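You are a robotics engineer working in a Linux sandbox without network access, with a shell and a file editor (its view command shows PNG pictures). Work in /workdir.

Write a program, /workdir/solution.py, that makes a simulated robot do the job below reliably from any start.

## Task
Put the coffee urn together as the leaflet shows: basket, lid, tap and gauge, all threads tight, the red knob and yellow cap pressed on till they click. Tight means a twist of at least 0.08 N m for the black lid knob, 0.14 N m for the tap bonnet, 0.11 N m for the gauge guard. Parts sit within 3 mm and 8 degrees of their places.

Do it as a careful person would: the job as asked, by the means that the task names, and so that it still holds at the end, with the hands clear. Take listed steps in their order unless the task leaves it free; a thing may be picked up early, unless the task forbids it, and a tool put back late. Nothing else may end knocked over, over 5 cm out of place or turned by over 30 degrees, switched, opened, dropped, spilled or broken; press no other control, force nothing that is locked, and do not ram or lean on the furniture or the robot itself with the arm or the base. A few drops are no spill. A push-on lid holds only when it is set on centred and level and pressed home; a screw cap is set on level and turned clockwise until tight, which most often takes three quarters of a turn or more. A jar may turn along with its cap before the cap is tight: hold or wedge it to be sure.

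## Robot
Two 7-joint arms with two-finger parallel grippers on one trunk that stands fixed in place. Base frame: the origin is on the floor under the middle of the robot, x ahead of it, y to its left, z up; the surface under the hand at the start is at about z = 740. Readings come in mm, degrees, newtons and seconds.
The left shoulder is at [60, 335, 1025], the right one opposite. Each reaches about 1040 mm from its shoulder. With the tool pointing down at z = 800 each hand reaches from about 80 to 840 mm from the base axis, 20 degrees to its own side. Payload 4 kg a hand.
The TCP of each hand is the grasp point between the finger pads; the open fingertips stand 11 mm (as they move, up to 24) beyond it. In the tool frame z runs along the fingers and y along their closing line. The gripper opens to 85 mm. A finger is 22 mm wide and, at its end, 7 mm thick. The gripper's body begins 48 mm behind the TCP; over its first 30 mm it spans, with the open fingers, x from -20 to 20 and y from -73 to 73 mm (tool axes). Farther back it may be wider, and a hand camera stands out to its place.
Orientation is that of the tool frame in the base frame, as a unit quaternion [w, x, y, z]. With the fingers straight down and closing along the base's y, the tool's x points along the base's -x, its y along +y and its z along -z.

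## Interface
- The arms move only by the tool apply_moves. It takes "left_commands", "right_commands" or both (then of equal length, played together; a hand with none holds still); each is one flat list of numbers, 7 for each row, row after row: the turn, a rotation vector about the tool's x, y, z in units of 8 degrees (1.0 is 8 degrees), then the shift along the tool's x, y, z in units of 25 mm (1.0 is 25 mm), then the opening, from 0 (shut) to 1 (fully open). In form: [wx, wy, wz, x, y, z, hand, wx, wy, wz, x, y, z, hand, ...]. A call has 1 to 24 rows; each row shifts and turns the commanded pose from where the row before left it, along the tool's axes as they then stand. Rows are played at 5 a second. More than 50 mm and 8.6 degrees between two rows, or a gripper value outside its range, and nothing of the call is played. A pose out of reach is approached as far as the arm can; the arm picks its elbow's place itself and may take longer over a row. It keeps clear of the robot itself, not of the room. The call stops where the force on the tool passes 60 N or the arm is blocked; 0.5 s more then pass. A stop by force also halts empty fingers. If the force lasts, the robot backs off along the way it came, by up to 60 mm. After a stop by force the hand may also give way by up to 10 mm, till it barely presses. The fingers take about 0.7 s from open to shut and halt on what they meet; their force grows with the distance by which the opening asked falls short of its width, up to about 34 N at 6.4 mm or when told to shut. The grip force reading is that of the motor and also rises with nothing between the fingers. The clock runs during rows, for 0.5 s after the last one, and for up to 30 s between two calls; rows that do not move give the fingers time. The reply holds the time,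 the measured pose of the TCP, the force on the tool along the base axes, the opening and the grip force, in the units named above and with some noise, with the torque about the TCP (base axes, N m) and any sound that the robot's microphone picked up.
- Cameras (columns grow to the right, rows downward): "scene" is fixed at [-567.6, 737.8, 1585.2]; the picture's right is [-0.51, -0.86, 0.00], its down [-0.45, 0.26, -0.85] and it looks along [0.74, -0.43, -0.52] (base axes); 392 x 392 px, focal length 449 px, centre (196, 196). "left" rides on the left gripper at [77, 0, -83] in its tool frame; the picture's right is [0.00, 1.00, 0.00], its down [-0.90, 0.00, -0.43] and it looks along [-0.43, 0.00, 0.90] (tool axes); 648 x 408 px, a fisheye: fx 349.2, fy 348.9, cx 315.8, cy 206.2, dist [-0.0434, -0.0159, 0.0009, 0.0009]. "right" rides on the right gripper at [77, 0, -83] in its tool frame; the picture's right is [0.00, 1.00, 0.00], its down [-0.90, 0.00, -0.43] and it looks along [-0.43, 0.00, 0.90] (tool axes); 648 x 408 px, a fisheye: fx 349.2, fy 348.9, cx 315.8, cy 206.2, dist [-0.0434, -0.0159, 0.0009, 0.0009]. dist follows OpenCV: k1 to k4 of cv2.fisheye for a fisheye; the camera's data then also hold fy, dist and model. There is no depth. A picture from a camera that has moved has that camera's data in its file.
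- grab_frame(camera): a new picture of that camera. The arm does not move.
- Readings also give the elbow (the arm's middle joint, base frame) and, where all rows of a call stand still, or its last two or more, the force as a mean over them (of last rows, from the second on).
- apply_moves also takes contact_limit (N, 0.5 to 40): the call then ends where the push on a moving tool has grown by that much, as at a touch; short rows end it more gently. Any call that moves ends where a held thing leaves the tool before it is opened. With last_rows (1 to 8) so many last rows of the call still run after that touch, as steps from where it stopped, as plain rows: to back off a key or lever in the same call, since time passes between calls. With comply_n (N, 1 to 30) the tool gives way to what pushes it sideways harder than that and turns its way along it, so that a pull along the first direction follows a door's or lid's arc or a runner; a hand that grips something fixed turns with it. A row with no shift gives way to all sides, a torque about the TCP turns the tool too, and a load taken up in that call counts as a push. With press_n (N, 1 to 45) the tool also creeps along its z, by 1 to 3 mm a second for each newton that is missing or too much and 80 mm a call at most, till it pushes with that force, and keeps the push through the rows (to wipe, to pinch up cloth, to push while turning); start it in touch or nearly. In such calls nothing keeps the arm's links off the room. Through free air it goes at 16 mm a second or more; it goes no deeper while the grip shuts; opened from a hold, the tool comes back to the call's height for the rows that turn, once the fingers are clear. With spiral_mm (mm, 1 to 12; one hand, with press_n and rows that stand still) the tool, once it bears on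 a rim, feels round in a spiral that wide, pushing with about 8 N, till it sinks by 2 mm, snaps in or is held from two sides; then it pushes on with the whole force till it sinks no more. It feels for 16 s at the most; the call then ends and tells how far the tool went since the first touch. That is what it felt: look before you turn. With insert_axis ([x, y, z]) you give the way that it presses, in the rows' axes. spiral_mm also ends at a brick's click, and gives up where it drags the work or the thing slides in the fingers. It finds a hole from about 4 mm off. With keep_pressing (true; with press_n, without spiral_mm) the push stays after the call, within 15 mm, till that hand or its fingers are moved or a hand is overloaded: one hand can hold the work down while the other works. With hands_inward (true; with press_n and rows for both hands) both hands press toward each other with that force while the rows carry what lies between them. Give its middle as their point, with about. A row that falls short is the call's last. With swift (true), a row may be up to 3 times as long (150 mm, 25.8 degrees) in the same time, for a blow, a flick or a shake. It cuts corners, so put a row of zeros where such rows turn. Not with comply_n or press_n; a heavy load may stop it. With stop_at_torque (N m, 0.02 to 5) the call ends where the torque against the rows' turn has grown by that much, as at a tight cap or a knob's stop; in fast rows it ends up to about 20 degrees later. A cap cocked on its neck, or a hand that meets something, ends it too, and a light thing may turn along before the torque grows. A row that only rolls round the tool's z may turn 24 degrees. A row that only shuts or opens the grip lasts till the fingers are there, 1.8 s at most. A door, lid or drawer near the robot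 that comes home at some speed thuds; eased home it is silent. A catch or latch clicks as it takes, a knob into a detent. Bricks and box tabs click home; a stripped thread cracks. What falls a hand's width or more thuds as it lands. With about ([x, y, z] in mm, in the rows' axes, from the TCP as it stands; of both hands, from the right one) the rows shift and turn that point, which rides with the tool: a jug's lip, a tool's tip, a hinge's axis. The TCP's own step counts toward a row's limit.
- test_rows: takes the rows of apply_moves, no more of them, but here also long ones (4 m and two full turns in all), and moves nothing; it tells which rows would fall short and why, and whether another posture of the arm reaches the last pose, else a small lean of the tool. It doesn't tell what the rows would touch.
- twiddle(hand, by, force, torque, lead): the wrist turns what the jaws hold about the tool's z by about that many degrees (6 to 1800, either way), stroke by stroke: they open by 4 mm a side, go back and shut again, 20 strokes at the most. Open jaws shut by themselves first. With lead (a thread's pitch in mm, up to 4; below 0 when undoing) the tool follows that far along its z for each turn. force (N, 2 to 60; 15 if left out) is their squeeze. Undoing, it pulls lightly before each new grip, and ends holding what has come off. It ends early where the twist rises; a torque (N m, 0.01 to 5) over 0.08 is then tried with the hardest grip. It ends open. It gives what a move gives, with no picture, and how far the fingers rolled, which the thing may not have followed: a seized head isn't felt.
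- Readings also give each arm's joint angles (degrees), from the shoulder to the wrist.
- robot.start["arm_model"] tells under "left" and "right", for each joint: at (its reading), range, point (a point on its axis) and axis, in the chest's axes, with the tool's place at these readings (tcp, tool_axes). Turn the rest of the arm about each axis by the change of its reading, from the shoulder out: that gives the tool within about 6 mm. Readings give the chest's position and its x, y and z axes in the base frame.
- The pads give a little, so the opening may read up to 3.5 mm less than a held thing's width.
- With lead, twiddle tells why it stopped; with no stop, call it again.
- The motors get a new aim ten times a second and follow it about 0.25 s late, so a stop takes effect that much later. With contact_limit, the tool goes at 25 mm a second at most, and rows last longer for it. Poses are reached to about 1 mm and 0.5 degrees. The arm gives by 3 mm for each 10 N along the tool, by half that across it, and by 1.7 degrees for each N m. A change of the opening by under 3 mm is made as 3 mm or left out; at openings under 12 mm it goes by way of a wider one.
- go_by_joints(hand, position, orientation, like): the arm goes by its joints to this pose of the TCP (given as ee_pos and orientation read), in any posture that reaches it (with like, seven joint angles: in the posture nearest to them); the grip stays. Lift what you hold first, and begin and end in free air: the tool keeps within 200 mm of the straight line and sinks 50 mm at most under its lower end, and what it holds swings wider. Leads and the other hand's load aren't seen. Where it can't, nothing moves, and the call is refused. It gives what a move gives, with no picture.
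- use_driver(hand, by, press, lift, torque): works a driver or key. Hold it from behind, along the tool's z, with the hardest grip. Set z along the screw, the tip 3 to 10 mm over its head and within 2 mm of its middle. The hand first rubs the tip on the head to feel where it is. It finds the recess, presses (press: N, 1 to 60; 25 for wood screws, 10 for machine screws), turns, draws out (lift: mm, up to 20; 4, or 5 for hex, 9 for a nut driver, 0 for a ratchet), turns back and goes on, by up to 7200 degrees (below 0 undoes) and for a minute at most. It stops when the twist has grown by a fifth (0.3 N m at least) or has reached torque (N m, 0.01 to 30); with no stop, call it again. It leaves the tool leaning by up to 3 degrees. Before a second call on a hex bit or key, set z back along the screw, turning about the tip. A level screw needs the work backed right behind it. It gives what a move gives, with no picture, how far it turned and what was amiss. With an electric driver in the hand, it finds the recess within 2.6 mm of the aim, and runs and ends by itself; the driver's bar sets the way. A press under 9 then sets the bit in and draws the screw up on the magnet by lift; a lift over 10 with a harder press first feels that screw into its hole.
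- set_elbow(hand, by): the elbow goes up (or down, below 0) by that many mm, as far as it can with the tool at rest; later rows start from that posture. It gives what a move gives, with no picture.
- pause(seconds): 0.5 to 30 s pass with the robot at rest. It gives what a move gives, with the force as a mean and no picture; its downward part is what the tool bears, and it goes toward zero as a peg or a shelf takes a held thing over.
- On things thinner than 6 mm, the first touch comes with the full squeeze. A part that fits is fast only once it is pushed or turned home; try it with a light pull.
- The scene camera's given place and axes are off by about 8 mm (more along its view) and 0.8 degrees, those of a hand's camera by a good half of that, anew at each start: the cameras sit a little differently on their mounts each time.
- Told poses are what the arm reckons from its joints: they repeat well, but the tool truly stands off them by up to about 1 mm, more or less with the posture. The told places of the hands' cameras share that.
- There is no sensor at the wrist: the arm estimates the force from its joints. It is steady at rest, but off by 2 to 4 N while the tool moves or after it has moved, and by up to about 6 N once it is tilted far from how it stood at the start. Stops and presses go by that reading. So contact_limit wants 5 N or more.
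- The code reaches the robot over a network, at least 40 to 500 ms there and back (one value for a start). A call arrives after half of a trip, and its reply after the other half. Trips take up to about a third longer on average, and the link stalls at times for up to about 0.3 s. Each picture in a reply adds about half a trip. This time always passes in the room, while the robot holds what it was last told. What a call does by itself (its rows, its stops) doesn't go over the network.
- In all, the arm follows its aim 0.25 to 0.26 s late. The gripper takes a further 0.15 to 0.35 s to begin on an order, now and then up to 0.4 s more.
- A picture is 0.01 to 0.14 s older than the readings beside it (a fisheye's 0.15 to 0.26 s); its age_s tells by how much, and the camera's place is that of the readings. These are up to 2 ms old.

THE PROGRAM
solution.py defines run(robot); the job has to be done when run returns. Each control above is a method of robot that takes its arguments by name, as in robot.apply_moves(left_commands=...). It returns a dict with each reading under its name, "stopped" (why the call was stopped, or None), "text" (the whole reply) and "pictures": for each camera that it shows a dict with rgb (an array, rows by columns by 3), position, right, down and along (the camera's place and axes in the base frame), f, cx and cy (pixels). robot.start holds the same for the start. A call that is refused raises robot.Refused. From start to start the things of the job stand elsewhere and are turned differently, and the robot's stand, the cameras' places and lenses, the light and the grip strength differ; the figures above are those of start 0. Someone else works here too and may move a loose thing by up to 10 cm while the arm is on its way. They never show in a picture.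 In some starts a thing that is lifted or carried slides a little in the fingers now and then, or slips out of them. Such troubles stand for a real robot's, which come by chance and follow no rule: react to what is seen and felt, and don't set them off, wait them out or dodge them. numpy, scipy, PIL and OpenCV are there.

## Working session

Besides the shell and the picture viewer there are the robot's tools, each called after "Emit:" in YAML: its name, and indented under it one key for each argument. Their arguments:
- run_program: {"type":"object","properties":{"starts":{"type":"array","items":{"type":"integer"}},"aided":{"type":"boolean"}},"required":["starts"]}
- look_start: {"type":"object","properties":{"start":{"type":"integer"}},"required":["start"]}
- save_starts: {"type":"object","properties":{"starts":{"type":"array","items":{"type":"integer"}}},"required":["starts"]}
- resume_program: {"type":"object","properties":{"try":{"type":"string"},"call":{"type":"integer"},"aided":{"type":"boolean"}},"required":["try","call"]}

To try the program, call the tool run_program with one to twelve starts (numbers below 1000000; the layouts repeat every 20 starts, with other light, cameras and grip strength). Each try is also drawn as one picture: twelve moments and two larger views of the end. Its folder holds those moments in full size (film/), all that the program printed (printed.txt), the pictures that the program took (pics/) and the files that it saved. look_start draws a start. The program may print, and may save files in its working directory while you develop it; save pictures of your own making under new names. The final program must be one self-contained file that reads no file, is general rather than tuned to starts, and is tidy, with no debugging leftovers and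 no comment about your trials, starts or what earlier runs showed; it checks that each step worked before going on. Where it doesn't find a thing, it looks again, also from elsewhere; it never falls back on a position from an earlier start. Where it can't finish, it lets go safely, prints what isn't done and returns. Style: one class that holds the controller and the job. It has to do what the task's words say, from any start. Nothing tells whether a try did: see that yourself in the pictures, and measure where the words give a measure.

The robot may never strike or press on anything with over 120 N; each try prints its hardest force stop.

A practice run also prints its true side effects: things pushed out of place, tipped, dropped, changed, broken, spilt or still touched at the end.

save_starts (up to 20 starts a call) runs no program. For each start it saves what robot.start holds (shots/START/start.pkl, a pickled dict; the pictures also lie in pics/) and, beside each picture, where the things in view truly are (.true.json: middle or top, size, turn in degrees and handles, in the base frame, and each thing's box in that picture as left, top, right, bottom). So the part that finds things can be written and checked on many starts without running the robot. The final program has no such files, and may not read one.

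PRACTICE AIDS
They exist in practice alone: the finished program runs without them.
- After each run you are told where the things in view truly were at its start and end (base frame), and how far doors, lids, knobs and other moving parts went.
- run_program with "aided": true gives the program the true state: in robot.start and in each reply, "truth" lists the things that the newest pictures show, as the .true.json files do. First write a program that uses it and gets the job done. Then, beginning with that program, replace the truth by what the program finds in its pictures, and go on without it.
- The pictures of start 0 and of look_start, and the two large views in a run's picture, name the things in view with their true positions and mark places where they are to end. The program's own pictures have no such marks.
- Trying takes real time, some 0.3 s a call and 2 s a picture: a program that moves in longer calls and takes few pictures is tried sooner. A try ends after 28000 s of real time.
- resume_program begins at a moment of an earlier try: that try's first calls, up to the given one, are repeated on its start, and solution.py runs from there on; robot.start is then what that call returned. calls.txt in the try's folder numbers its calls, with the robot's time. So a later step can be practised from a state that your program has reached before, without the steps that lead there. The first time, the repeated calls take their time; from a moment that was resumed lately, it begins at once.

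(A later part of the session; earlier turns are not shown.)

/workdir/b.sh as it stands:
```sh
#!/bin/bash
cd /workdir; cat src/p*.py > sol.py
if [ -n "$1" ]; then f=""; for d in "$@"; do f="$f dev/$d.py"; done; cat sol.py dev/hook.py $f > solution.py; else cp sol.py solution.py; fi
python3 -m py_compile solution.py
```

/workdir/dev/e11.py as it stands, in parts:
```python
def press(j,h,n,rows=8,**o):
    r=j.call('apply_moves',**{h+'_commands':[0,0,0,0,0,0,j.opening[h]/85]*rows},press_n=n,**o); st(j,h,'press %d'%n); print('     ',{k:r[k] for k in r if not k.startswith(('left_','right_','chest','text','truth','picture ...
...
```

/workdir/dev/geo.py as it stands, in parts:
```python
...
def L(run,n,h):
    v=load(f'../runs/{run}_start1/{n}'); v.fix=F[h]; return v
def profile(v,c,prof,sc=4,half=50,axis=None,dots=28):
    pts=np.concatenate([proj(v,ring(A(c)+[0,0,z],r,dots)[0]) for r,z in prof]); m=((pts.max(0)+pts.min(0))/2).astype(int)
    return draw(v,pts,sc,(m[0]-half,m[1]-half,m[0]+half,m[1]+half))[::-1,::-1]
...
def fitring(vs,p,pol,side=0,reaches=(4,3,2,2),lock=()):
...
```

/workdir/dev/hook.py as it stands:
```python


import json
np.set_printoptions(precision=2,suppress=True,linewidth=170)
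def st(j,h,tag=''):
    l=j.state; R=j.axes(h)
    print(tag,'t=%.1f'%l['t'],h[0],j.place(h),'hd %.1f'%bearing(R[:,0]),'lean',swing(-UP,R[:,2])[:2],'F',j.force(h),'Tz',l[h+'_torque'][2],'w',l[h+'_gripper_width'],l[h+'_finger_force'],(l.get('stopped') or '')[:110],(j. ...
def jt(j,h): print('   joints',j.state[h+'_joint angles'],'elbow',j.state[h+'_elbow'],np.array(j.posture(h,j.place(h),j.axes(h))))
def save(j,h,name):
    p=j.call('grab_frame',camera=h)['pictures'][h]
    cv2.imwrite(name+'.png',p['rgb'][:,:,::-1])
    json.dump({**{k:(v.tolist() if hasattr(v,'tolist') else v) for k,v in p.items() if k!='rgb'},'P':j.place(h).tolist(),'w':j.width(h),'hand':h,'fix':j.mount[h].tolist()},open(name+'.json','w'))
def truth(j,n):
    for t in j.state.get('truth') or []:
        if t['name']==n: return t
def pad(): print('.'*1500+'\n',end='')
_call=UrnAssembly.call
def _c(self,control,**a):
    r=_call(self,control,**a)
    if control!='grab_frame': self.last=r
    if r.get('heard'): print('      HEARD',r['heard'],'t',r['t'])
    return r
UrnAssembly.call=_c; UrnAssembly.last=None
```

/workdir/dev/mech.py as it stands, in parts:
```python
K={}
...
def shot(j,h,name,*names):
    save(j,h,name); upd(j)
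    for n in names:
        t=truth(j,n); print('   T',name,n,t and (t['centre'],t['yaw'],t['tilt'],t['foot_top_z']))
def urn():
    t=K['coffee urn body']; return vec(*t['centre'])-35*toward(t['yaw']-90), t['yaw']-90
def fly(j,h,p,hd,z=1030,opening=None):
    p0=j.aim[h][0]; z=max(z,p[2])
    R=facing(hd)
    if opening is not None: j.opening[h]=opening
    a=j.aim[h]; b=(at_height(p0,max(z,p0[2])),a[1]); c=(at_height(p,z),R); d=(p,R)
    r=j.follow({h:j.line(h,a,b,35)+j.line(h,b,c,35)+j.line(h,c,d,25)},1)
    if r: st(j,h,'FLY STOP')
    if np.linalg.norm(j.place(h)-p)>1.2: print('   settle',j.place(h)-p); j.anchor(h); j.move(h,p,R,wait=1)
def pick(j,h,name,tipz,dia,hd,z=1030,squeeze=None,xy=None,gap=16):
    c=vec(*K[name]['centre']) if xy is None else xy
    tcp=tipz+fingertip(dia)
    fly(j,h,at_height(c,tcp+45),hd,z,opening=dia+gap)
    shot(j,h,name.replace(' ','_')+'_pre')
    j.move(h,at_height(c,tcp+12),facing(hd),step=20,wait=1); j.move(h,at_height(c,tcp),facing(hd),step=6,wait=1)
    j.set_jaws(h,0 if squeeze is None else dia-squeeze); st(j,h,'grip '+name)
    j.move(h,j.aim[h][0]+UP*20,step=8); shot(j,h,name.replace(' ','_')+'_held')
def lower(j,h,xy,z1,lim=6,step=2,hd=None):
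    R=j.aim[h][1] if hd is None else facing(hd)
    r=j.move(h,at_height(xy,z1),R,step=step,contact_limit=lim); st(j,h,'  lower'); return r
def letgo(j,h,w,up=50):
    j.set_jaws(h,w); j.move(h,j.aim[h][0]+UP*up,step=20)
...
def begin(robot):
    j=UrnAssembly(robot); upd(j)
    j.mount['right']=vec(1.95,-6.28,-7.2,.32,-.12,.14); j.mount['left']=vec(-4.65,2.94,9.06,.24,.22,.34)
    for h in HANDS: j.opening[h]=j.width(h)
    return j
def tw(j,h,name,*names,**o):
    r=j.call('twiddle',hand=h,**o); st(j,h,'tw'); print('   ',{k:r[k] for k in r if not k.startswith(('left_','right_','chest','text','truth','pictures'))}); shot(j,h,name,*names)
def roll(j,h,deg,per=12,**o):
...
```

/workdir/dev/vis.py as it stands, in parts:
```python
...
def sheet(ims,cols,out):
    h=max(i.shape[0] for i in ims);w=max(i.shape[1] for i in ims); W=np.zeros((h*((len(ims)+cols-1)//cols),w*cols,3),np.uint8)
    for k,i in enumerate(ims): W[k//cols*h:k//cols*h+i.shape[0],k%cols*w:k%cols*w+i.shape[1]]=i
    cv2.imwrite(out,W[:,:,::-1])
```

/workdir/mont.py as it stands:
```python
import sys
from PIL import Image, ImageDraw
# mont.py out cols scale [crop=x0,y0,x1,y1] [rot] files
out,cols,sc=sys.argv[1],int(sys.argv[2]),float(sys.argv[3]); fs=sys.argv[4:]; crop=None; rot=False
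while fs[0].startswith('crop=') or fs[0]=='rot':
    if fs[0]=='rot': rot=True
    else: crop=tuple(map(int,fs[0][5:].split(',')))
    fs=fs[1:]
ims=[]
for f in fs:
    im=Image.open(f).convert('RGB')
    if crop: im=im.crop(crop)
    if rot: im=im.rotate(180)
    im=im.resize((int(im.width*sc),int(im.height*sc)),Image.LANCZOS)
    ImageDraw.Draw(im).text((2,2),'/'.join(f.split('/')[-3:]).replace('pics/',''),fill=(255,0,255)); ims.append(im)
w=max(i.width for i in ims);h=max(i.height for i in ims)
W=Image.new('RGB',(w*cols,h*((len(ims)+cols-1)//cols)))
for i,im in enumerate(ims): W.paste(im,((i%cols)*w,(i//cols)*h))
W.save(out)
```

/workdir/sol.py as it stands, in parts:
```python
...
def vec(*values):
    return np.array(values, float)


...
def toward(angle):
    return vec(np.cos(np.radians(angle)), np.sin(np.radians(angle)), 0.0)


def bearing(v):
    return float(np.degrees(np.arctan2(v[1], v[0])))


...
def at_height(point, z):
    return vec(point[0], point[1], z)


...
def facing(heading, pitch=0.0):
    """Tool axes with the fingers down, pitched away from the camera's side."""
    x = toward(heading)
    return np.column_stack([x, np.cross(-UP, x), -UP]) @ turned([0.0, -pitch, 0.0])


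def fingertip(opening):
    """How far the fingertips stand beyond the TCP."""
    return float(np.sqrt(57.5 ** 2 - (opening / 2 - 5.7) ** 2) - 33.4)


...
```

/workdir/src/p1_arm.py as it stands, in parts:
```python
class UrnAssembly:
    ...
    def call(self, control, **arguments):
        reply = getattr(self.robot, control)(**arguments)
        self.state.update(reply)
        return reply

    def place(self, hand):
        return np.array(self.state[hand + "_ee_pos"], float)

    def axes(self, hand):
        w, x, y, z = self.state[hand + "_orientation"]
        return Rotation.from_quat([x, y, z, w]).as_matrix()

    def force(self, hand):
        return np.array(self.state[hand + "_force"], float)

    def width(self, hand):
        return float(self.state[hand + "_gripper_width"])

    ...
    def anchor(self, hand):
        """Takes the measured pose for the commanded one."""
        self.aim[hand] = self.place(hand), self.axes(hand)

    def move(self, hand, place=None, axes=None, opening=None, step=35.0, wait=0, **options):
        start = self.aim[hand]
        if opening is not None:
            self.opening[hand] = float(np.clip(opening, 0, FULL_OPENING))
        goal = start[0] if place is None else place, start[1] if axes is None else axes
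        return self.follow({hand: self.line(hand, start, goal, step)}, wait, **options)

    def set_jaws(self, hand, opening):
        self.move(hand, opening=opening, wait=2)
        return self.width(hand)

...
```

View /workdir/tmp/a.png

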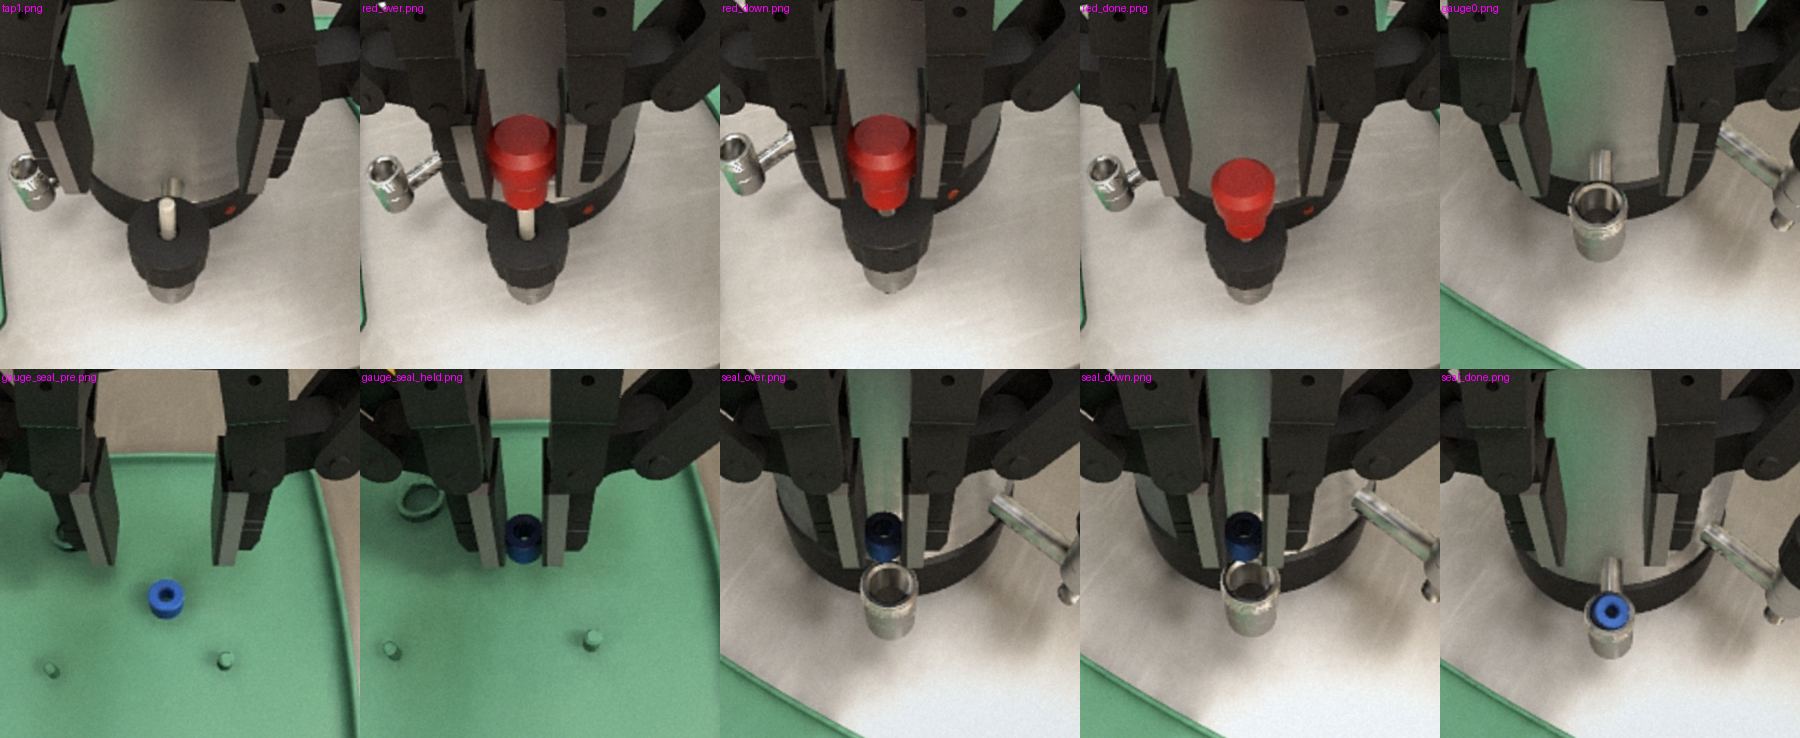

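```bash
cd /workdir
python3 - <<'E'
import sys; sys.path.insert(0,'/workdir/dev')
s=open('/workdir/dev/e11.py').read().split('def run')[0]
open('/workdir/dev/mech.py','a').write(s.replace("; print('     ',{k:r[k] for k in r if not k.startswith(('left_','right_','chest','text','truth','pictures'))})",""))
E
cat > dev/e12.py <<'E'
def run(robot):
    j=begin(robot); h='right'; H=118; g=vec(467.5,85,0)
    K.update({'gauge guard':{'centre':[613,-437,0]},'gauge cap':{'centre':[522,-531,0]},'gauge tube':{'centre':[640,-381,0]}})
    fly(j,h,vec(360,0,1000),H,1000); fly(j,h,vec(400,-200,1000),H,1000)
    pick(j,h,'gauge tube',840,14,60,z=1000,squeeze=4)
    fly(j,h,vec(400,-200,1000),H,1000); fly(j,h,vec(350,100,1000),H,1000)
    fly(j,h,at_height(g,975),H,1000); shot(j,h,'glass_over','gauge tube','gauge seal')
    lower(j,h,g,930); shot(j,h,'glass_down','gauge tube','gauge seal')
    press(j,h,15,5); shot(j,h,'glass_p','gauge tube','gauge seal')
    letgo(j,h,28,50); shot(j,h,'glass_done','gauge tube','gauge seal'); j.anchor(h); g=vec(*K['gauge tube']['centre'])
    fly(j,h,vec(400,-200,1090),H,1090)
    pick(j,h,'gauge guard',856,22,60,z=1000)
    fly(j,h,vec(400,-200,1100),H,1100)
    fly(j,h,at_height(g,1095),H,1100); jt(j,h); shot(j,h,'guard_over','gauge tube','gauge guard')
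    lower(j,h,g,950,step=4); shot(j,h,'guard_down','gauge tube','gauge guard')
E
./b.sh mech e12
```

```text
(no output)
```

Emit:
resume_program:
  try: "018_start1"
  call: 436
  aided: true

```text
start 1: the program ran to its end; ended at 803 s after 36 calls; force stops 0; side effects: cu guard is still touched; picture: runs/019_start1/film.png
truly, at the start (base frame, mm): coffee urn body middle [567.0, -45.0, 847.0], turned -100.0 degrees; pump tube middle [655.0, 190.0, 827.0], turned -89.0 degrees; wide basket spring middle [525.0, -241.0, 756.0], turned -90.0 degrees; coffee basket middle [475.0, 211.0, 769.0], turned -89.0 degrees; mesh filter middle [467.0, 355.0, 756.0], turned -89.0 degrees; water spreader middle [615.0, -276.0, 753.0], turned -90.0 degrees; urn lid middle [650.0, 322.0, 766.0], turned -13.0 degrees; seat cup middle [415.0, -241.0, 754.0], turned -90.0 degrees; tap stem middle [415.0, -306.0, 776.0], turned -90.0 degrees; narrow tap spring middle [459.0, -526.0, 750.0], turned -123.0 degrees; gauge seal middle [439.0, -398.0, 749.0], turned -156.0 degrees; gauge tube middle [640.0, -381.0, 807.0], turned -90.0 degrees; black lid knob middle [556.0, -458.0, 759.0], turned 20.0 degrees; tap bonnet middle [490.0, -301.0, 756.0], turned -90.0 degrees; red tap knob middle [485.0, -366.0, 760.0], turned -90.0 degrees; gauge guard middle [613.0, -437.0, 810.0], turned -172.0 degrees
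truly, at the end (base frame, mm): coffee urn body middle [488.0, -9.0, 847.0], turned -105.0 degrees; urn lid middle [524.0, -18.0, 967.0], turned 100.0 degrees; gauge seal middle [467.0, 85.0, 829.0], turned -137.0 degrees; gauge tube middle [468.0, 84.0, 895.0], turned -38.0 degrees; black lid knob middle [524.0, -18.0, 991.0], turned 126.0 degrees; tap bonnet middle [392.0, 17.0, 847.0], turned -9.0 degrees; red tap knob middle [391.0, 17.0, 883.0], turned -15.0 degrees; gauge guard middle [467.0, 84.0, 1013.0], turned -118.0 degrees; gauge cap middle [522.0, -531.0, 750.0], turned 8.0 degrees; urn lid tray middle [563.0, 281.0, 746.0], turned -89.0 degrees
   settle [ 1.2 -0.6  0.6]
   settle [ 0.4   0.9  -0.89]
grip gauge tube t=759.4 r [ 640.5 -380.8  864.5] hd 59.9 lean [ 0. -0.] F [0.6 0.4 3. ] Tz 0.1 w 13.3 17.1  
   settle [ 1.   0.9 -0.4]
   T glass_over gauge tube ([467.0, 84.0, 918.0], -38.0, 1, [856.0, 980.0])
   T glass_over gauge seal ([467.0, 86.0, 830.0], -137.0, 12, [824.0, 837.0])
  lower t=774.3 r [467.9  85.1 953.7] hd 118.0 lean [ 0. -0.] F [-0.9  1.2  3.7] Tz 0.04 w 12.9 19.9 stopped in row 14 (right hand): the force on the tool changed by as much as was asked; the commanded pose now  
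   T glass_down gauge tube ([467.0, 84.0, 897.0], -38.0, 1, [835.0, 959.0])
   T glass_down gauge seal ([467.0, 86.0, 830.0], -137.0, 11, [824.0, 836.0])
press 15 t=776.2 r [468.   85.1 951.8] hd 117.9 lean [-0.08 -0.35] F [-0.2 -0.5 11.9] Tz -0.03 w 12.9 20.4  
   T glass_p gauge tube ([468.0, 84.0, 895.0], -38.0, 1, [833.0, 957.0])
   T glass_p gauge seal ([467.0, 85.0, 829.0], -137.0, 1, [824.0, 833.0])
   T glass_done gauge tube ([468.0, 84.0, 895.0], -38.0, 1, [833.0, 957.0])
   T glass_done gauge seal ([467.0, 85.0, 829.0], -137.0, 1, [824.0, 833.0])
grip gauge guard t=792.2 r [ 613.4 -437.4  881. ] hd 60.1 lean [ 0.17 -0.3 ] F [ 0.4 -0.8  1.2] Tz 0.02 w 20.6 35.2  
   joints [36.2, 42.9, -29.1, 37.7, 19.9, 102.5, 64.1] elbow [293.1, -167.0, 1335.0] [698.07 101.8   72.22]
   T guard_over gauge tube ([468.0, 84.0, 895.0], -38.0, 1, [833.0, 957.0])
   T guard_over gauge guard ([468.0, 83.0, 1025.0], -118.0, 0, [959.0, 1091.0])
  lower t=802.8 r [ 468.1   84.  1083.3] hd 118.0 lean [-0.16 -0.04] F [-0.5  0.3  1.6] Tz 0.0 w 20.3 34.6 stopped in row 5 (right hand): the force on the tool changed by as much as was asked; the commanded pose now l 
   T guard_down gauge tube ([468.0, 84.0, 895.0], -38.0, 1, [833.0, 957.0])
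   T guard_down gauge guard ([467.0, 84.0, 1013.0], -118.0, 0, [948.0, 1079.0])
```

```bash
cd /workdir/runs/019_start1 && cut -c1-170 printed.txt | head -6; tail -1 calls.txt; python3 ../../mont.py ../../tmp/a.png 5 1.2 rot crop=170,30,470,408 gauge_tube_pre.png gauge_tube_held.png glass_over.png glass_p.png glass_done.png gauge_guard_pre.png gauge_guard_held.png guard_over.png guard_down.png
```

```text
   settle [ 1.2 -0.6  0.6]
   settle [ 0.4   0.9  -0.89]
grip gauge tube t=759.4 r [ 640.5 -380.8  864.5] hd 59.9 lean [ 0. -0.] F [0.6 0.4 3. ] Tz 0.1 w 13.3 17.1  
   settle [ 1.   0.9 -0.4]
   T glass_over gauge tube ([467.0, 84.0, 918.0], -38.0, 1, [856.0, 980.0])
   T glass_over gauge seal ([467.0, 86.0, 830.0], -137.0, 12, [824.0, 837.0])
472 802.9 s grab_frame
```

View /workdir/tmp/a.png

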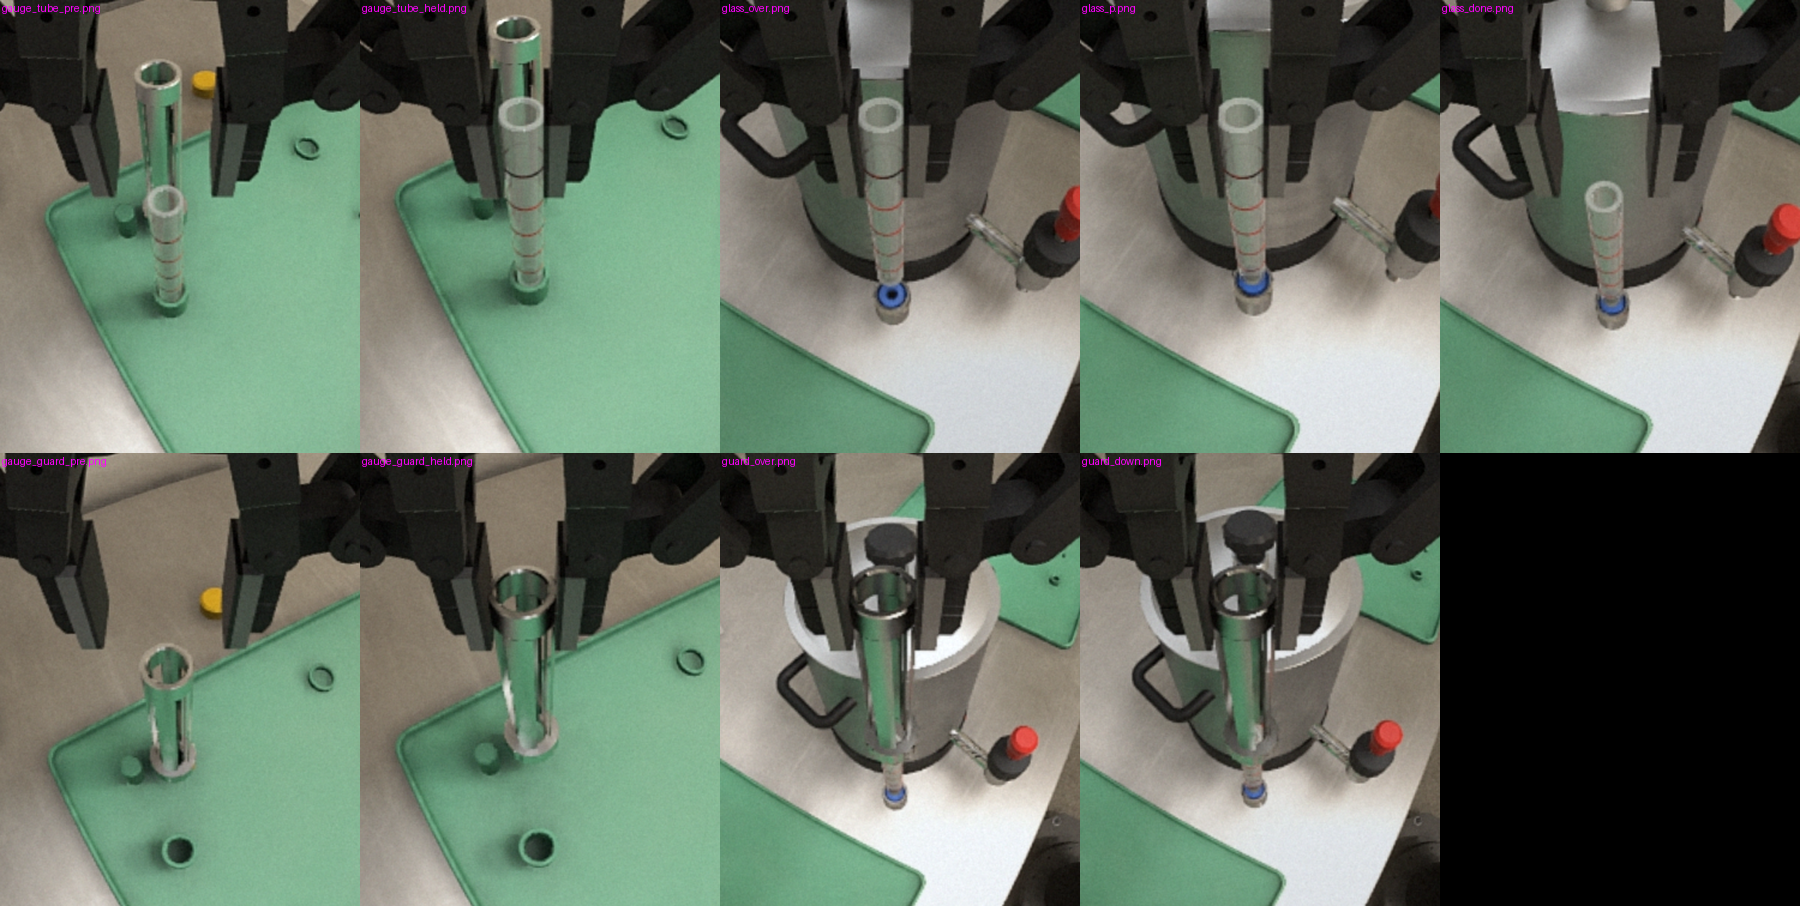

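```bash
cd /workdir/runs/019_start1 && ls film; python3 -c "
from PIL import Image
im=Image.open('film.png'); print(im.size)"; cd /workdir/dev; cat geo.py | head -40
```

```text
00_677s.png
01_677s.png
02_713s.png
03_713s.png
04_713s.png
05_754s.png
06_754s.png
07_794s.png
08_794s.png
09_794s.png
10_803s.png
11_803s.png
(1280, 1000)
from vis import *
import pickle
F=pickle.load(open('fix1.pkl','rb')); F['right']=F['right']+[0,0,.7,0,0,0]; F['left']=F['left']-[0,0,.4,0,0,0]
def L(run,n,h):
    v=load(f'../runs/{run}_start1/{n}'); v.fix=F[h]; return v
def profile(v,c,prof,sc=4,half=50,axis=None,dots=28):
    pts=np.concatenate([proj(v,ring(A(c)+[0,0,z],r,dots)[0]) for r,z in prof]); m=((pts.max(0)+pts.min(0))/2).astype(int)
    return draw(v,pts,sc,(m[0]-half,m[1]-half,m[0]+half,m[1]+half))[::-1,::-1]
def tri(obs):
    M=np.zeros((3,3));b=np.zeros(3)
    for v,uv in obs:
        o=campose(v)[0];d=ray(v,uv);P=np.eye(3)-np.outer(d,d);M+=P;b+=P@o
    return np.linalg.solve(M,b)
def fitring(vs,p,pol,side=0,reaches=(4,3,2,2),lock=()):
    p=A(p);p0=p.copy();wt=np.array([100 if i in lock else .02 for i in range(4)])
    for reach in reaches:
        ob=[]
        for v in vs:
            X,T,D=ring(p[:3],p[3]); e,n,ok,b=edges(v,X,T,D,reach,pol)
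            if side: ok&=side*((campose(v)[0]-X)*D).sum(1)>0
            ob.append((v,D[ok],e[ok],n[ok]))
        r=least_squares(lambda p:np.concatenate([((proj(v,p[:3]+p[3]*D)-e)*n).sum(1) for v,D,e,n in ob]+[(p-p0)*wt]),p,loss='soft_l1',f_scale=.3);p=r.x
    return np.r_[p,np.median(abs(r.fun))]
if __name__=='__main__':
    f=lambda u,v:(647-u,407-v)
    t0,t1,t3,t4=[L('005','tap%d'%i,'right') for i in(0,1,3,4)]; t5,t6,u1,u2=[L('005',n,'left') for n in('tap5','tap6','urn1','urn2')]
    tap=tri([(t0,f(310.5,111.5)),(t3,f(307,59)),(t4,f(364,191)),(t5,f(377,191))]); print('tap',tap)
    g=tri([(t4,f(424,195)),(t5,f(220,238)),(u2,f(212,349))]); print('gauge',g)
    U=[u1,u2,L('004','urn','left'),L('005','grip0','left')]
    c=tri([(u1,f(335,276)),(u2,f(336,284)),(U[3],f(255,264))]);print(c)
    print('rim in',rim:=fitring(U,[602,-50,955,73],1,reaches=(10,6,3,2)))
    print('rim out',fitring(U,[*rim[:3],76],-1,reaches=(2,2)))
    print('well',fitring(U[:3],[*rim[:2],772,26],-1,reaches=(3,2,2),lock=(0,1)),fitring(U[:3],[*rim[:2],780,29],1,reaches=(3,2,2),lock=(0,1)),fitring(U[:3],[*rim[:2],772,72],-1,reaches=(5,3,2,2),lock=(0,1)))
    print('tap bore',tb:=fitring([t0,t1,t3],[*tap-[0,0,1.5],10],1,-1),fitring([t0,t1,t3],[*tap,11.5],1,1))
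    for p in(tap,g): d=p-rim[:3]; print(np.hypot(*d[:2]),np.degrees(np.arctan2(d[1],d[0])))
    ims=[profile(v,tap,[(11.5,0),(13.5,0),(14.5,-42),(14.5,-55)],4,60) for v in(t0,t3,t4,t5)]+[profile(v,g,[(9,0),(11.5,0),(12.5,-35)],4,60) for v in(t4,t5,u2,t6)]
    sheet(ims,4,'../tmp/a.png')
```

View /workdir/runs/019_start1/film.png

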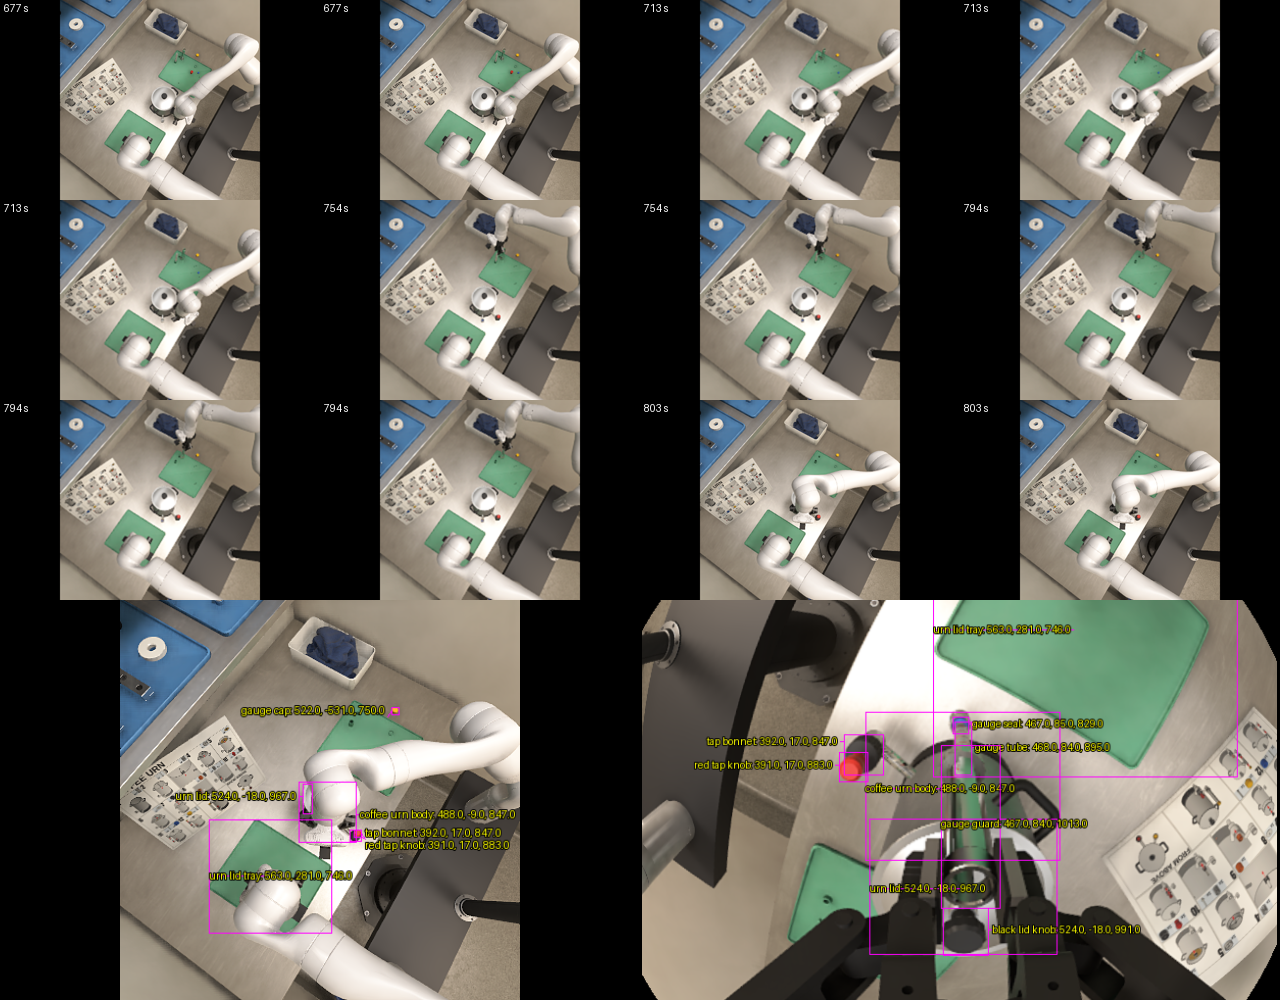

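```bash
cd /workdir/dev && cat > t1.py <<'E'
from geo import *
v=L('018','gauge0','right'); v2=L('018','seal_over','right'); v3=L('018','seal_down','right')
for r,pol,side in((8,1,-1),(8,0,1),(10,0,-1),(10,0,1)):
    print(r,pol,side,fitring([v],[468,85,829,r],pol,side,lock=(2,3)),fitring([v2],[468,85,829,r],pol,side,lock=(2,3)))
sheet([profile(x,[468,85,829],[(8,0),(10.2,0),(10.8,-25)],7,45) for x in(v,v2)]+[profile(L('015','tap0','right'),[391,16,844],[(10,0),(12.5,0),(13.5,-40)],7,45)],3,'../tmp/a.png')
E
python3 t1.py; awk '$2>715 && $2<735' ../runs/018_start1/calls.txt
```

```text
8 1 -1 [467.66  84.96 829.     8.     0.18] [467.75  85.   829.     8.     0.04]
8 0 1 [467.75  85.15 829.     8.     0.23] [467.61  86.57 829.     8.     0.28]
10 0 -1 [468.11  85.02 829.    10.     0.22] [468.92  85.39 829.    10.     0.32]
10 0 1 [467.38  83.13 829.    10.     0.17] [468.27  84.58 829.    10.     0.13]
417 716.4 s apply_moves
418 717.4 s apply_moves
419 717.6 s grab_frame
420 720.5 s apply_moves
421 721.5 s apply_moves
422 725.8 s apply_moves
423 725.9 s grab_frame
424 727.2 s apply_moves
425 728.5 s apply_moves
426 730.3 s apply_moves
427 731.5 s apply_moves
428 731.6 s grab_frame
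```

View /workdir/tmp/a.png

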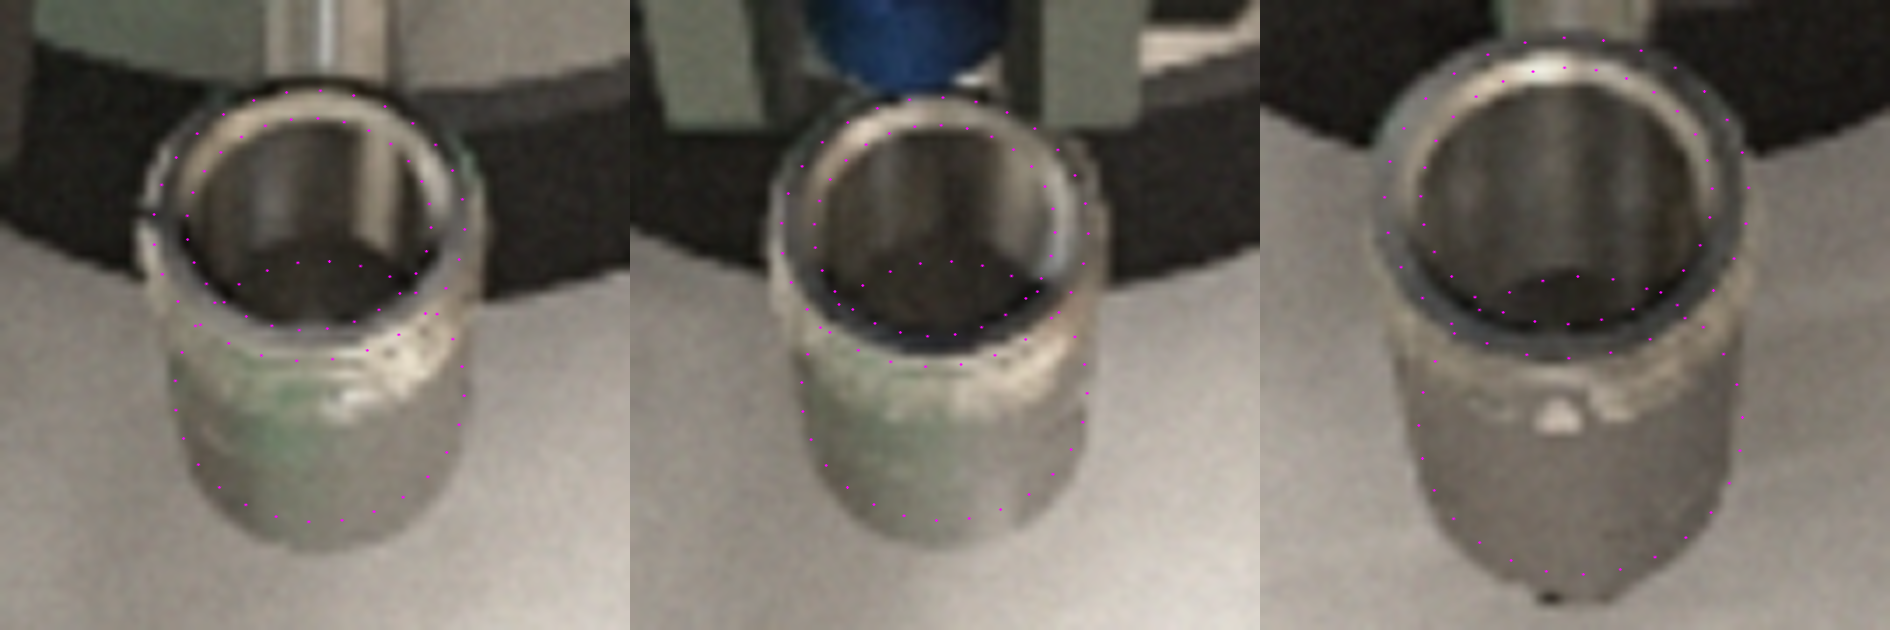

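```bash
cd /workdir && python3 - <<'E'
s=open('dev/mech.py').read()
s=s.replace("def fly(j,h,p,hd,z=1030,opening=None):","def fly(j,h,p,hd,z=1030,opening=None,pitch=0):").replace("    R=facing(hd)\n    if opening","    R=facing(hd,pitch)\n    if opening")
s=s.replace("xy=None,gap=16):","xy=None,gap=16,pitch=0):").replace("    tcp=tipz+fingertip(dia)\n","    tcp=tipz+fingertip(dia)*np.cos(np.radians(pitch)); c=c+toward(hd)*(fingertip(dia)-3)*np.sin(np.radians(pitch))\n")
s=s.replace("opening=dia+gap)","opening=dia+gap,pitch=pitch)").replace("tcp+12),facing(hd)","tcp+12),facing(hd,pitch)").replace("c,tcp),facing(hd)","c,tcp),facing(hd,pitch)")
open('dev/mech.py','w').write(s)
E
cat > dev/e12.py <<'E'
def run(robot):
    j=begin(robot); h='right'; H=118; g=vec(467.7,85,0)
    K.update({'gauge guard':{'centre':[613,-437,0]},'gauge cap':{'centre':[522,-531,0]},'gauge tube':{'centre':[640,-381,0]},'gauge seal':{'centre':[438.8,-398,0]}})
    fly(j,h,vec(360,-100,960),118,960)
    pick(j,h,'gauge seal',749.5,15,90,squeeze=6,z=960,pitch=10); g2=g+toward(H)*(fingertip(15)-3)*np.sin(np.radians(10))
    fly(j,h,vec(360,60,960),118,960,pitch=10)
    fly(j,h,at_height(g2,875),118,960,pitch=10); shot(j,h,'seal_over','gauge seal')
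    lower(j,h,g2,845,step=1); shot(j,h,'seal_down','gauge seal')
    letgo(j,h,26,30); shot(j,h,'seal_done','gauge seal')
    fly(j,h,vec(360,0,1000),H,1000); fly(j,h,vec(400,-200,1000),H,1000)
    pick(j,h,'gauge tube',840,14,60,z=1000,squeeze=6)
    fly(j,h,vec(400,-200,1000),H,1000); fly(j,h,vec(350,100,1000),H,1000)
    fly(j,h,at_height(g,975),H,1000); shot(j,h,'glass_over','gauge tube','gauge seal')
    lower(j,h,g,930); shot(j,h,'glass_down','gauge tube','gauge seal')
    for n in(12,20,27): press(j,h,n,5); shot(j,h,'glass_p','gauge tube','gauge seal')
E
./b.sh mech e12
```

```text
(no output)
```

Emit:
resume_program:
  try: "018_start1"
  call: 419
  aided: true

```text
start 1: the program ran to its end; ended at 784 s after 40 calls; force stops 0; side effects: cu glass is still touched; picture: runs/020_start1/film.png
truly, at the start (base frame, mm): coffee urn body middle [567.0, -45.0, 847.0], turned -100.0 degrees; pump tube middle [655.0, 190.0, 827.0], turned -89.0 degrees; wide basket spring middle [525.0, -241.0, 756.0], turned -90.0 degrees; coffee basket middle [475.0, 211.0, 769.0], turned -89.0 degrees; mesh filter middle [467.0, 355.0, 756.0], turned -89.0 degrees; water spreader middle [615.0, -276.0, 753.0], turned -90.0 degrees; urn lid middle [650.0, 322.0, 766.0], turned -13.0 degrees; seat cup middle [415.0, -241.0, 754.0], turned -90.0 degrees; tap stem middle [415.0, -306.0, 776.0], turned -90.0 degrees; narrow tap spring middle [459.0, -526.0, 750.0], turned -123.0 degrees; gauge seal middle [439.0, -398.0, 749.0], turned -156.0 degrees; gauge tube middle [640.0, -381.0, 807.0], turned -90.0 degrees; black lid knob middle [556.0, -458.0, 759.0], turned 20.0 degrees; tap bonnet middle [490.0, -301.0, 756.0], turned -90.0 degrees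; red tap knob middle [485.0, -366.0, 760.0], turned -90.0 degrees; gauge guard middle [613.0, -437.0, 810.0], turned -172.0 degrees
truly, at the end (base frame, mm): coffee urn body middle [488.0, -9.0, 847.0], turned -105.0 degrees; urn lid middle [524.0, -17.0, 967.0], turned 100.0 degrees; tap stem middle [391.0, 17.0, 849.0], turned -12.0 degrees; gauge tube middle [467.0, 86.0, 881.0], turned -40.0 degrees; tap bonnet middle [392.0, 17.0, 847.0], turned -9.0 degrees; red tap knob middle [391.0, 17.0, 883.0], turned -15.0 degrees; gauge guard middle [613.0, -437.0, 810.0], turned -172.0 degrees; gauge cap middle [522.0, -531.0, 750.0], turned 8.0 degrees; urn lid tray middle [563.0, 281.0, 746.0], turned -89.0 degrees
   settle [0.8 0.  1.1]
grip gauge seal t=730.2 r [ 438.1 -394.1  772.9] hd 90.0 lean [-9.73 -0.  ] F [ 0.7 -0.8  0.2] Tz 0.15 w 11.9 11.1  
   T seal_over gauge seal ([468.0, 85.0, 852.0], -130.0, 1, [848.0, 857.0])
  lower t=745.0 r [465.5  88.7 855. ] hd 117.8 lean [-8.87 -4.7 ] F [-2.   0.4  2.3] Tz 0.13 w 11.9 11.6 stopped in row 24 (right hand): the force on the tool changed by as much as was asked; the commanded pose now  
   T seal_down gauge seal ([467.0, 85.0, 832.0], -130.0, 1, [827.0, 836.0])
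   T seal_done gauge seal ([467.0, 85.0, 816.0], -130.0, 0, [812.0, 821.0])
   settle [ 1.9   0.5  -0.59]
grip gauge tube t=762.2 r [ 639.5 -381.3  863.7] hd 59.7 lean [-0.2  -0.11] F [ 0.7 -0.4  0.9] Tz 0.25 w 13.3 18.3  
   settle [ 0.4  0.3 -1.4]
   T glass_over gauge tube ([467.0, 85.0, 919.0], -32.0, 0, [857.0, 981.0])
   T glass_over gauge seal ([467.0, 85.0, 816.0], -130.0, 0, [812.0, 821.0])
  lower t=778.5 r [468.3  85.2 939.5] hd 117.9 lean [-0.31 -0.08] F [ 1.4 -0.4  2.2] Tz 0.09 w 13.3 18.7 stopped in row 22 (right hand): the force on the tool changed by as much as was asked; the commanded pose now  
   T glass_down gauge tube ([467.0, 85.0, 883.0], -33.0, 0, [821.0, 945.0])
   T glass_down gauge seal None
press 12 t=780.4 r [467.7  85.6 938.2] hd 117.9 lean [-0.02 -0.26] F [ 0.3 -0.9 10.8] Tz -0.02 w 13.3 17.8  
   T glass_p gauge tube ([467.0, 86.0, 883.0], -33.0, 0, [821.0, 945.0])
   T glass_p gauge seal None
press 20 t=782.3 r [468.3  85.8 933.4] hd 118.0 lean [ 0.08 -0.31] F [ 0.1 -0.5 15.8] Tz 0.01 w 12.9 18.5  
   T glass_p gauge tube ([467.0, 86.0, 882.0], -37.0, 0, [820.0, 944.0])
   T glass_p gauge seal None
press 27 t=784.1 r [468.3  86.3 924.1] hd 117.9 lean [ 0.08 -0.31] F [-3.5 -1.2 20.4] Tz 0.22 w 12.2 17.3  
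   T glass_p gauge tube ([467.0, 86.0, 881.0], -40.0, 0, [819.0, 943.0])
   T glass_p gauge seal None
```

```bash
cd /workdir
tail -7 runs/020_start1/calls.txt | head -3; cat > dev/e13.py <<'E'
def run(robot):
    j=begin(robot); h='right'; H=118; g=vec(467.5,85.3,0)
    K.update({'gauge guard':{'centre':[613,-437,0]},'gauge cap':{'centre':[522,-531,0]}})
    letgo(j,h,28,50); shot(j,h,'glass_done','gauge tube'); j.anchor(h)
    fly(j,h,vec(400,-200,1000),H,1000)
    pick(j,h,'gauge guard',860,22,60,z=1000)
    fly(j,h,vec(400,-200,1100),H,1100)
    fly(j,h,at_height(g,1090),H,1100); shot(j,h,'guard_over','gauge tube','gauge guard')
    lower(j,h,g,950,step=4); shot(j,h,'guard_down','gauge tube','gauge guard')
    if j.place(h)[2]>1000:
        press(j,h,10,spiral_mm=3); print({k:v for k,v in j.last.items() if not k.startswith(('left_','right_','chest','text','truth','pictures'))}); shot(j,h,'guard_sp','gauge tube','gauge guard'); j.anchor(h)
        lower(j,h,g,950,step=4); shot(j,h,'guard_down','gauge tube','gauge guard')
    z=j.place(h)[2]; tot=0
    for k in range(12):
        j.opening[h]=32; j.move(h,wait=2); j.move(h,at_height(g,z-.5*k),facing(190),wait=1); j.set_jaws(h,0)
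        j.move(h,at_height(g,z-.5*k-1.5),facing(50),stop_at_torque=.35); r=j.last
        tot+=(190-bearing(j.axes(h)[:,0]))%360; save(j,h,'t'); t=truth(j,'gauge guard')
        print('%d'%tot,'Tz',r['right_torque'][2],'STOP' if r['stopped'] else '',j.place(h),j.force(h),j.width(h),t['centre'],t['yaw'],t['tilt'])
        if r['stopped']: break
E
./b.sh mech e13
```

```text
453 778.7 s grab_frame
454 780.4 s apply_moves
455 780.6 s grab_frame
```

Emit:
resume_program:
  try: "020_start1"
  call: 453
  aided: true

```text
start 1: the program ran to its end; ended at 908 s after 57 calls; force stops 0; side effects: cu guard is still touched; picture: runs/021_start1/film.png
truly, at the start (base frame, mm): coffee urn body middle [567.0, -45.0, 847.0], turned -100.0 degrees; pump tube middle [655.0, 190.0, 827.0], turned -89.0 degrees; wide basket spring middle [525.0, -241.0, 756.0], turned -90.0 degrees; coffee basket middle [475.0, 211.0, 769.0], turned -89.0 degrees; mesh filter middle [467.0, 355.0, 756.0], turned -89.0 degrees; water spreader middle [615.0, -276.0, 753.0], turned -90.0 degrees; urn lid middle [650.0, 322.0, 766.0], turned -13.0 degrees; seat cup middle [415.0, -241.0, 754.0], turned -90.0 degrees; tap stem middle [415.0, -306.0, 776.0], turned -90.0 degrees; narrow tap spring middle [459.0, -526.0, 750.0], turned -123.0 degrees; gauge seal middle [439.0, -398.0, 749.0], turned -156.0 degrees; gauge tube middle [640.0, -381.0, 807.0], turned -90.0 degrees; black lid knob middle [556.0, -458.0, 759.0], turned 20.0 degrees; tap bonnet middle [490.0, -301.0, 756.0], turned -90.0 degrees; red tap knob middle [485.0, -366.0, 760.0], turned -90.0 degrees; gauge guard middle [613.0, -437.0, 810.0], turned -172.0 degrees
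truly, at the end (base frame, mm): coffee urn body middle [488.0, -9.0, 847.0], turned -105.0 degrees; urn lid middle [523.0, -17.0, 967.0], turned 100.0 degrees; gauge tube middle [466.0, 85.0, 883.0], turned -32.0 degrees; black lid knob middle [523.0, -17.0, 991.0], turned 126.0 degrees; tap bonnet middle [391.0, 17.0, 847.0], turned -9.0 degrees; red tap knob middle [391.0, 17.0, 883.0], turned -15.0 degrees; gauge guard middle [467.0, 85.0, 887.0], turned -116.0 degrees; gauge cap middle [522.0, -531.0, 750.0], turned 8.0 degrees; urn lid tray middle [563.0, 281.0, 746.0], turned -89.0 degrees
   T glass_done gauge tube ([466.0, 85.0, 883.0], -33.0, 0, [821.0, 945.0])
grip gauge guard t=793.3 r [ 613.1 -436.7  883.3] hd 60.1 lean [0.14 0.21] F [-0.4  1.1  1.2] Tz 0.11 w 20.6 34.5  
   T guard_over gauge tube ([466.0, 85.0, 883.0], -33.0, 0, [821.0, 945.0])
   T guard_over gauge guard ([467.0, 85.0, 1017.0], -114.0, 0, [951.0, 1083.0])
  lower t=810.2 r [467.2  85.3 965.4] hd 118.2 lean [ 0.26 -0.02] F [-0.5  1.7  1.6] Tz 0.24 w 20.6 35.1 stopped in row 10 (right hand): the force on the tool changed by as much as was asked; the commanded pose now  
   T guard_down gauge tube ([466.0, 85.0, 883.0], -32.0, 0, [821.0, 945.0])
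   T guard_down gauge guard ([467.0, 85.0, 893.0], -116.0, 0, [827.0, 958.0])
140 Tz 0.04  [467.6  85.1 965.1] [ 0.8 -2.2  2.8] 20.6 [467.0, 85.0, 892.0] 104.0 0
280 Tz 0.13  [467.9  85.1 965.2] [2.3 2.2 3.5] 20.6 [466.0, 85.0, 891.0] -36.0 0
421 Tz -0.02  [467.9  85.2 965.2] [3.4 0.5 4.4] 20.6 [466.0, 85.0, 890.0] -177.0 0
561 Tz 0.0  [468.1  85.3 965. ] [3.6 0.9 1.6] 20.6 [466.0, 85.0, 890.0] 43.0 0
701 Tz -0.07  [467.8  85.2 964.9] [ 1.1 -0.7  5.2] 20.3 [467.0, 85.0, 889.0] -99.0 0
841 Tz 0.04  [467.8  85.1 964.5] [-0.6 -2.6  1.9] 19.6 [467.0, 85.0, 888.0] 119.0 0
982 Tz -0.01  [467.8  85.2 965.2] [-0.8 -2.7  6.2] 19.6 [467.0, 85.0, 887.0] -19.0 0
1088 Tz -0.13 STOP [467.6  85.8 964.7] [0.2 1.1 2.5] 19.6 [467.0, 85.0, 887.0] -116.0 0
```

```bash
cd /workdir && tail -1 runs/021_start1/calls.txt
cat > dev/e14.py <<'E'
def run(robot):
    j=begin(robot); h='right'; H=118; g=vec(467.0,85.0,0)
    K.update({'gauge cap':{'centre':[522,-531,0]}})
    j.set_jaws(h,32); j.move(h,vec(467.5,85.3,964),facing(190),wait=1); j.set_jaws(h,0)
    for k in range(5):
        out=[]
        for i in range(5):
            r=j.call('apply_moves',right_commands=[0,0,.5,0,0,0,0]); out.append(r['right_torque'][2])
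        save(j,h,'t'); print(k*20+20,out,truth(j,'gauge guard')['yaw'],(truth(j,'coffee urn body') or {}).get('yaw'),j.width(h))
    j.anchor(h); letgo(j,h,34,50)
    fly(j,h,vec(400,-200,1040),H,1040)
    pick(j,h,'gauge cap',747,25,90,z=1000)
    fly(j,h,vec(400,-200,1040),H,1040)
    fly(j,h,at_height(g,1000),H,1040); shot(j,h,'cap_over','gauge cap','gauge guard')
    lower(j,h,g,960,step=2); shot(j,h,'cap_down','gauge cap')
    for n in(10,15,20,25): press(j,h,n,5); shot(j,h,'cap_p','gauge cap')
    j.anchor(h); letgo(j,h,40,50); shot(j,h,'cap_done','gauge cap')
E
./b.sh mech e14
```

```text
510 907.6 s grab_frame
```

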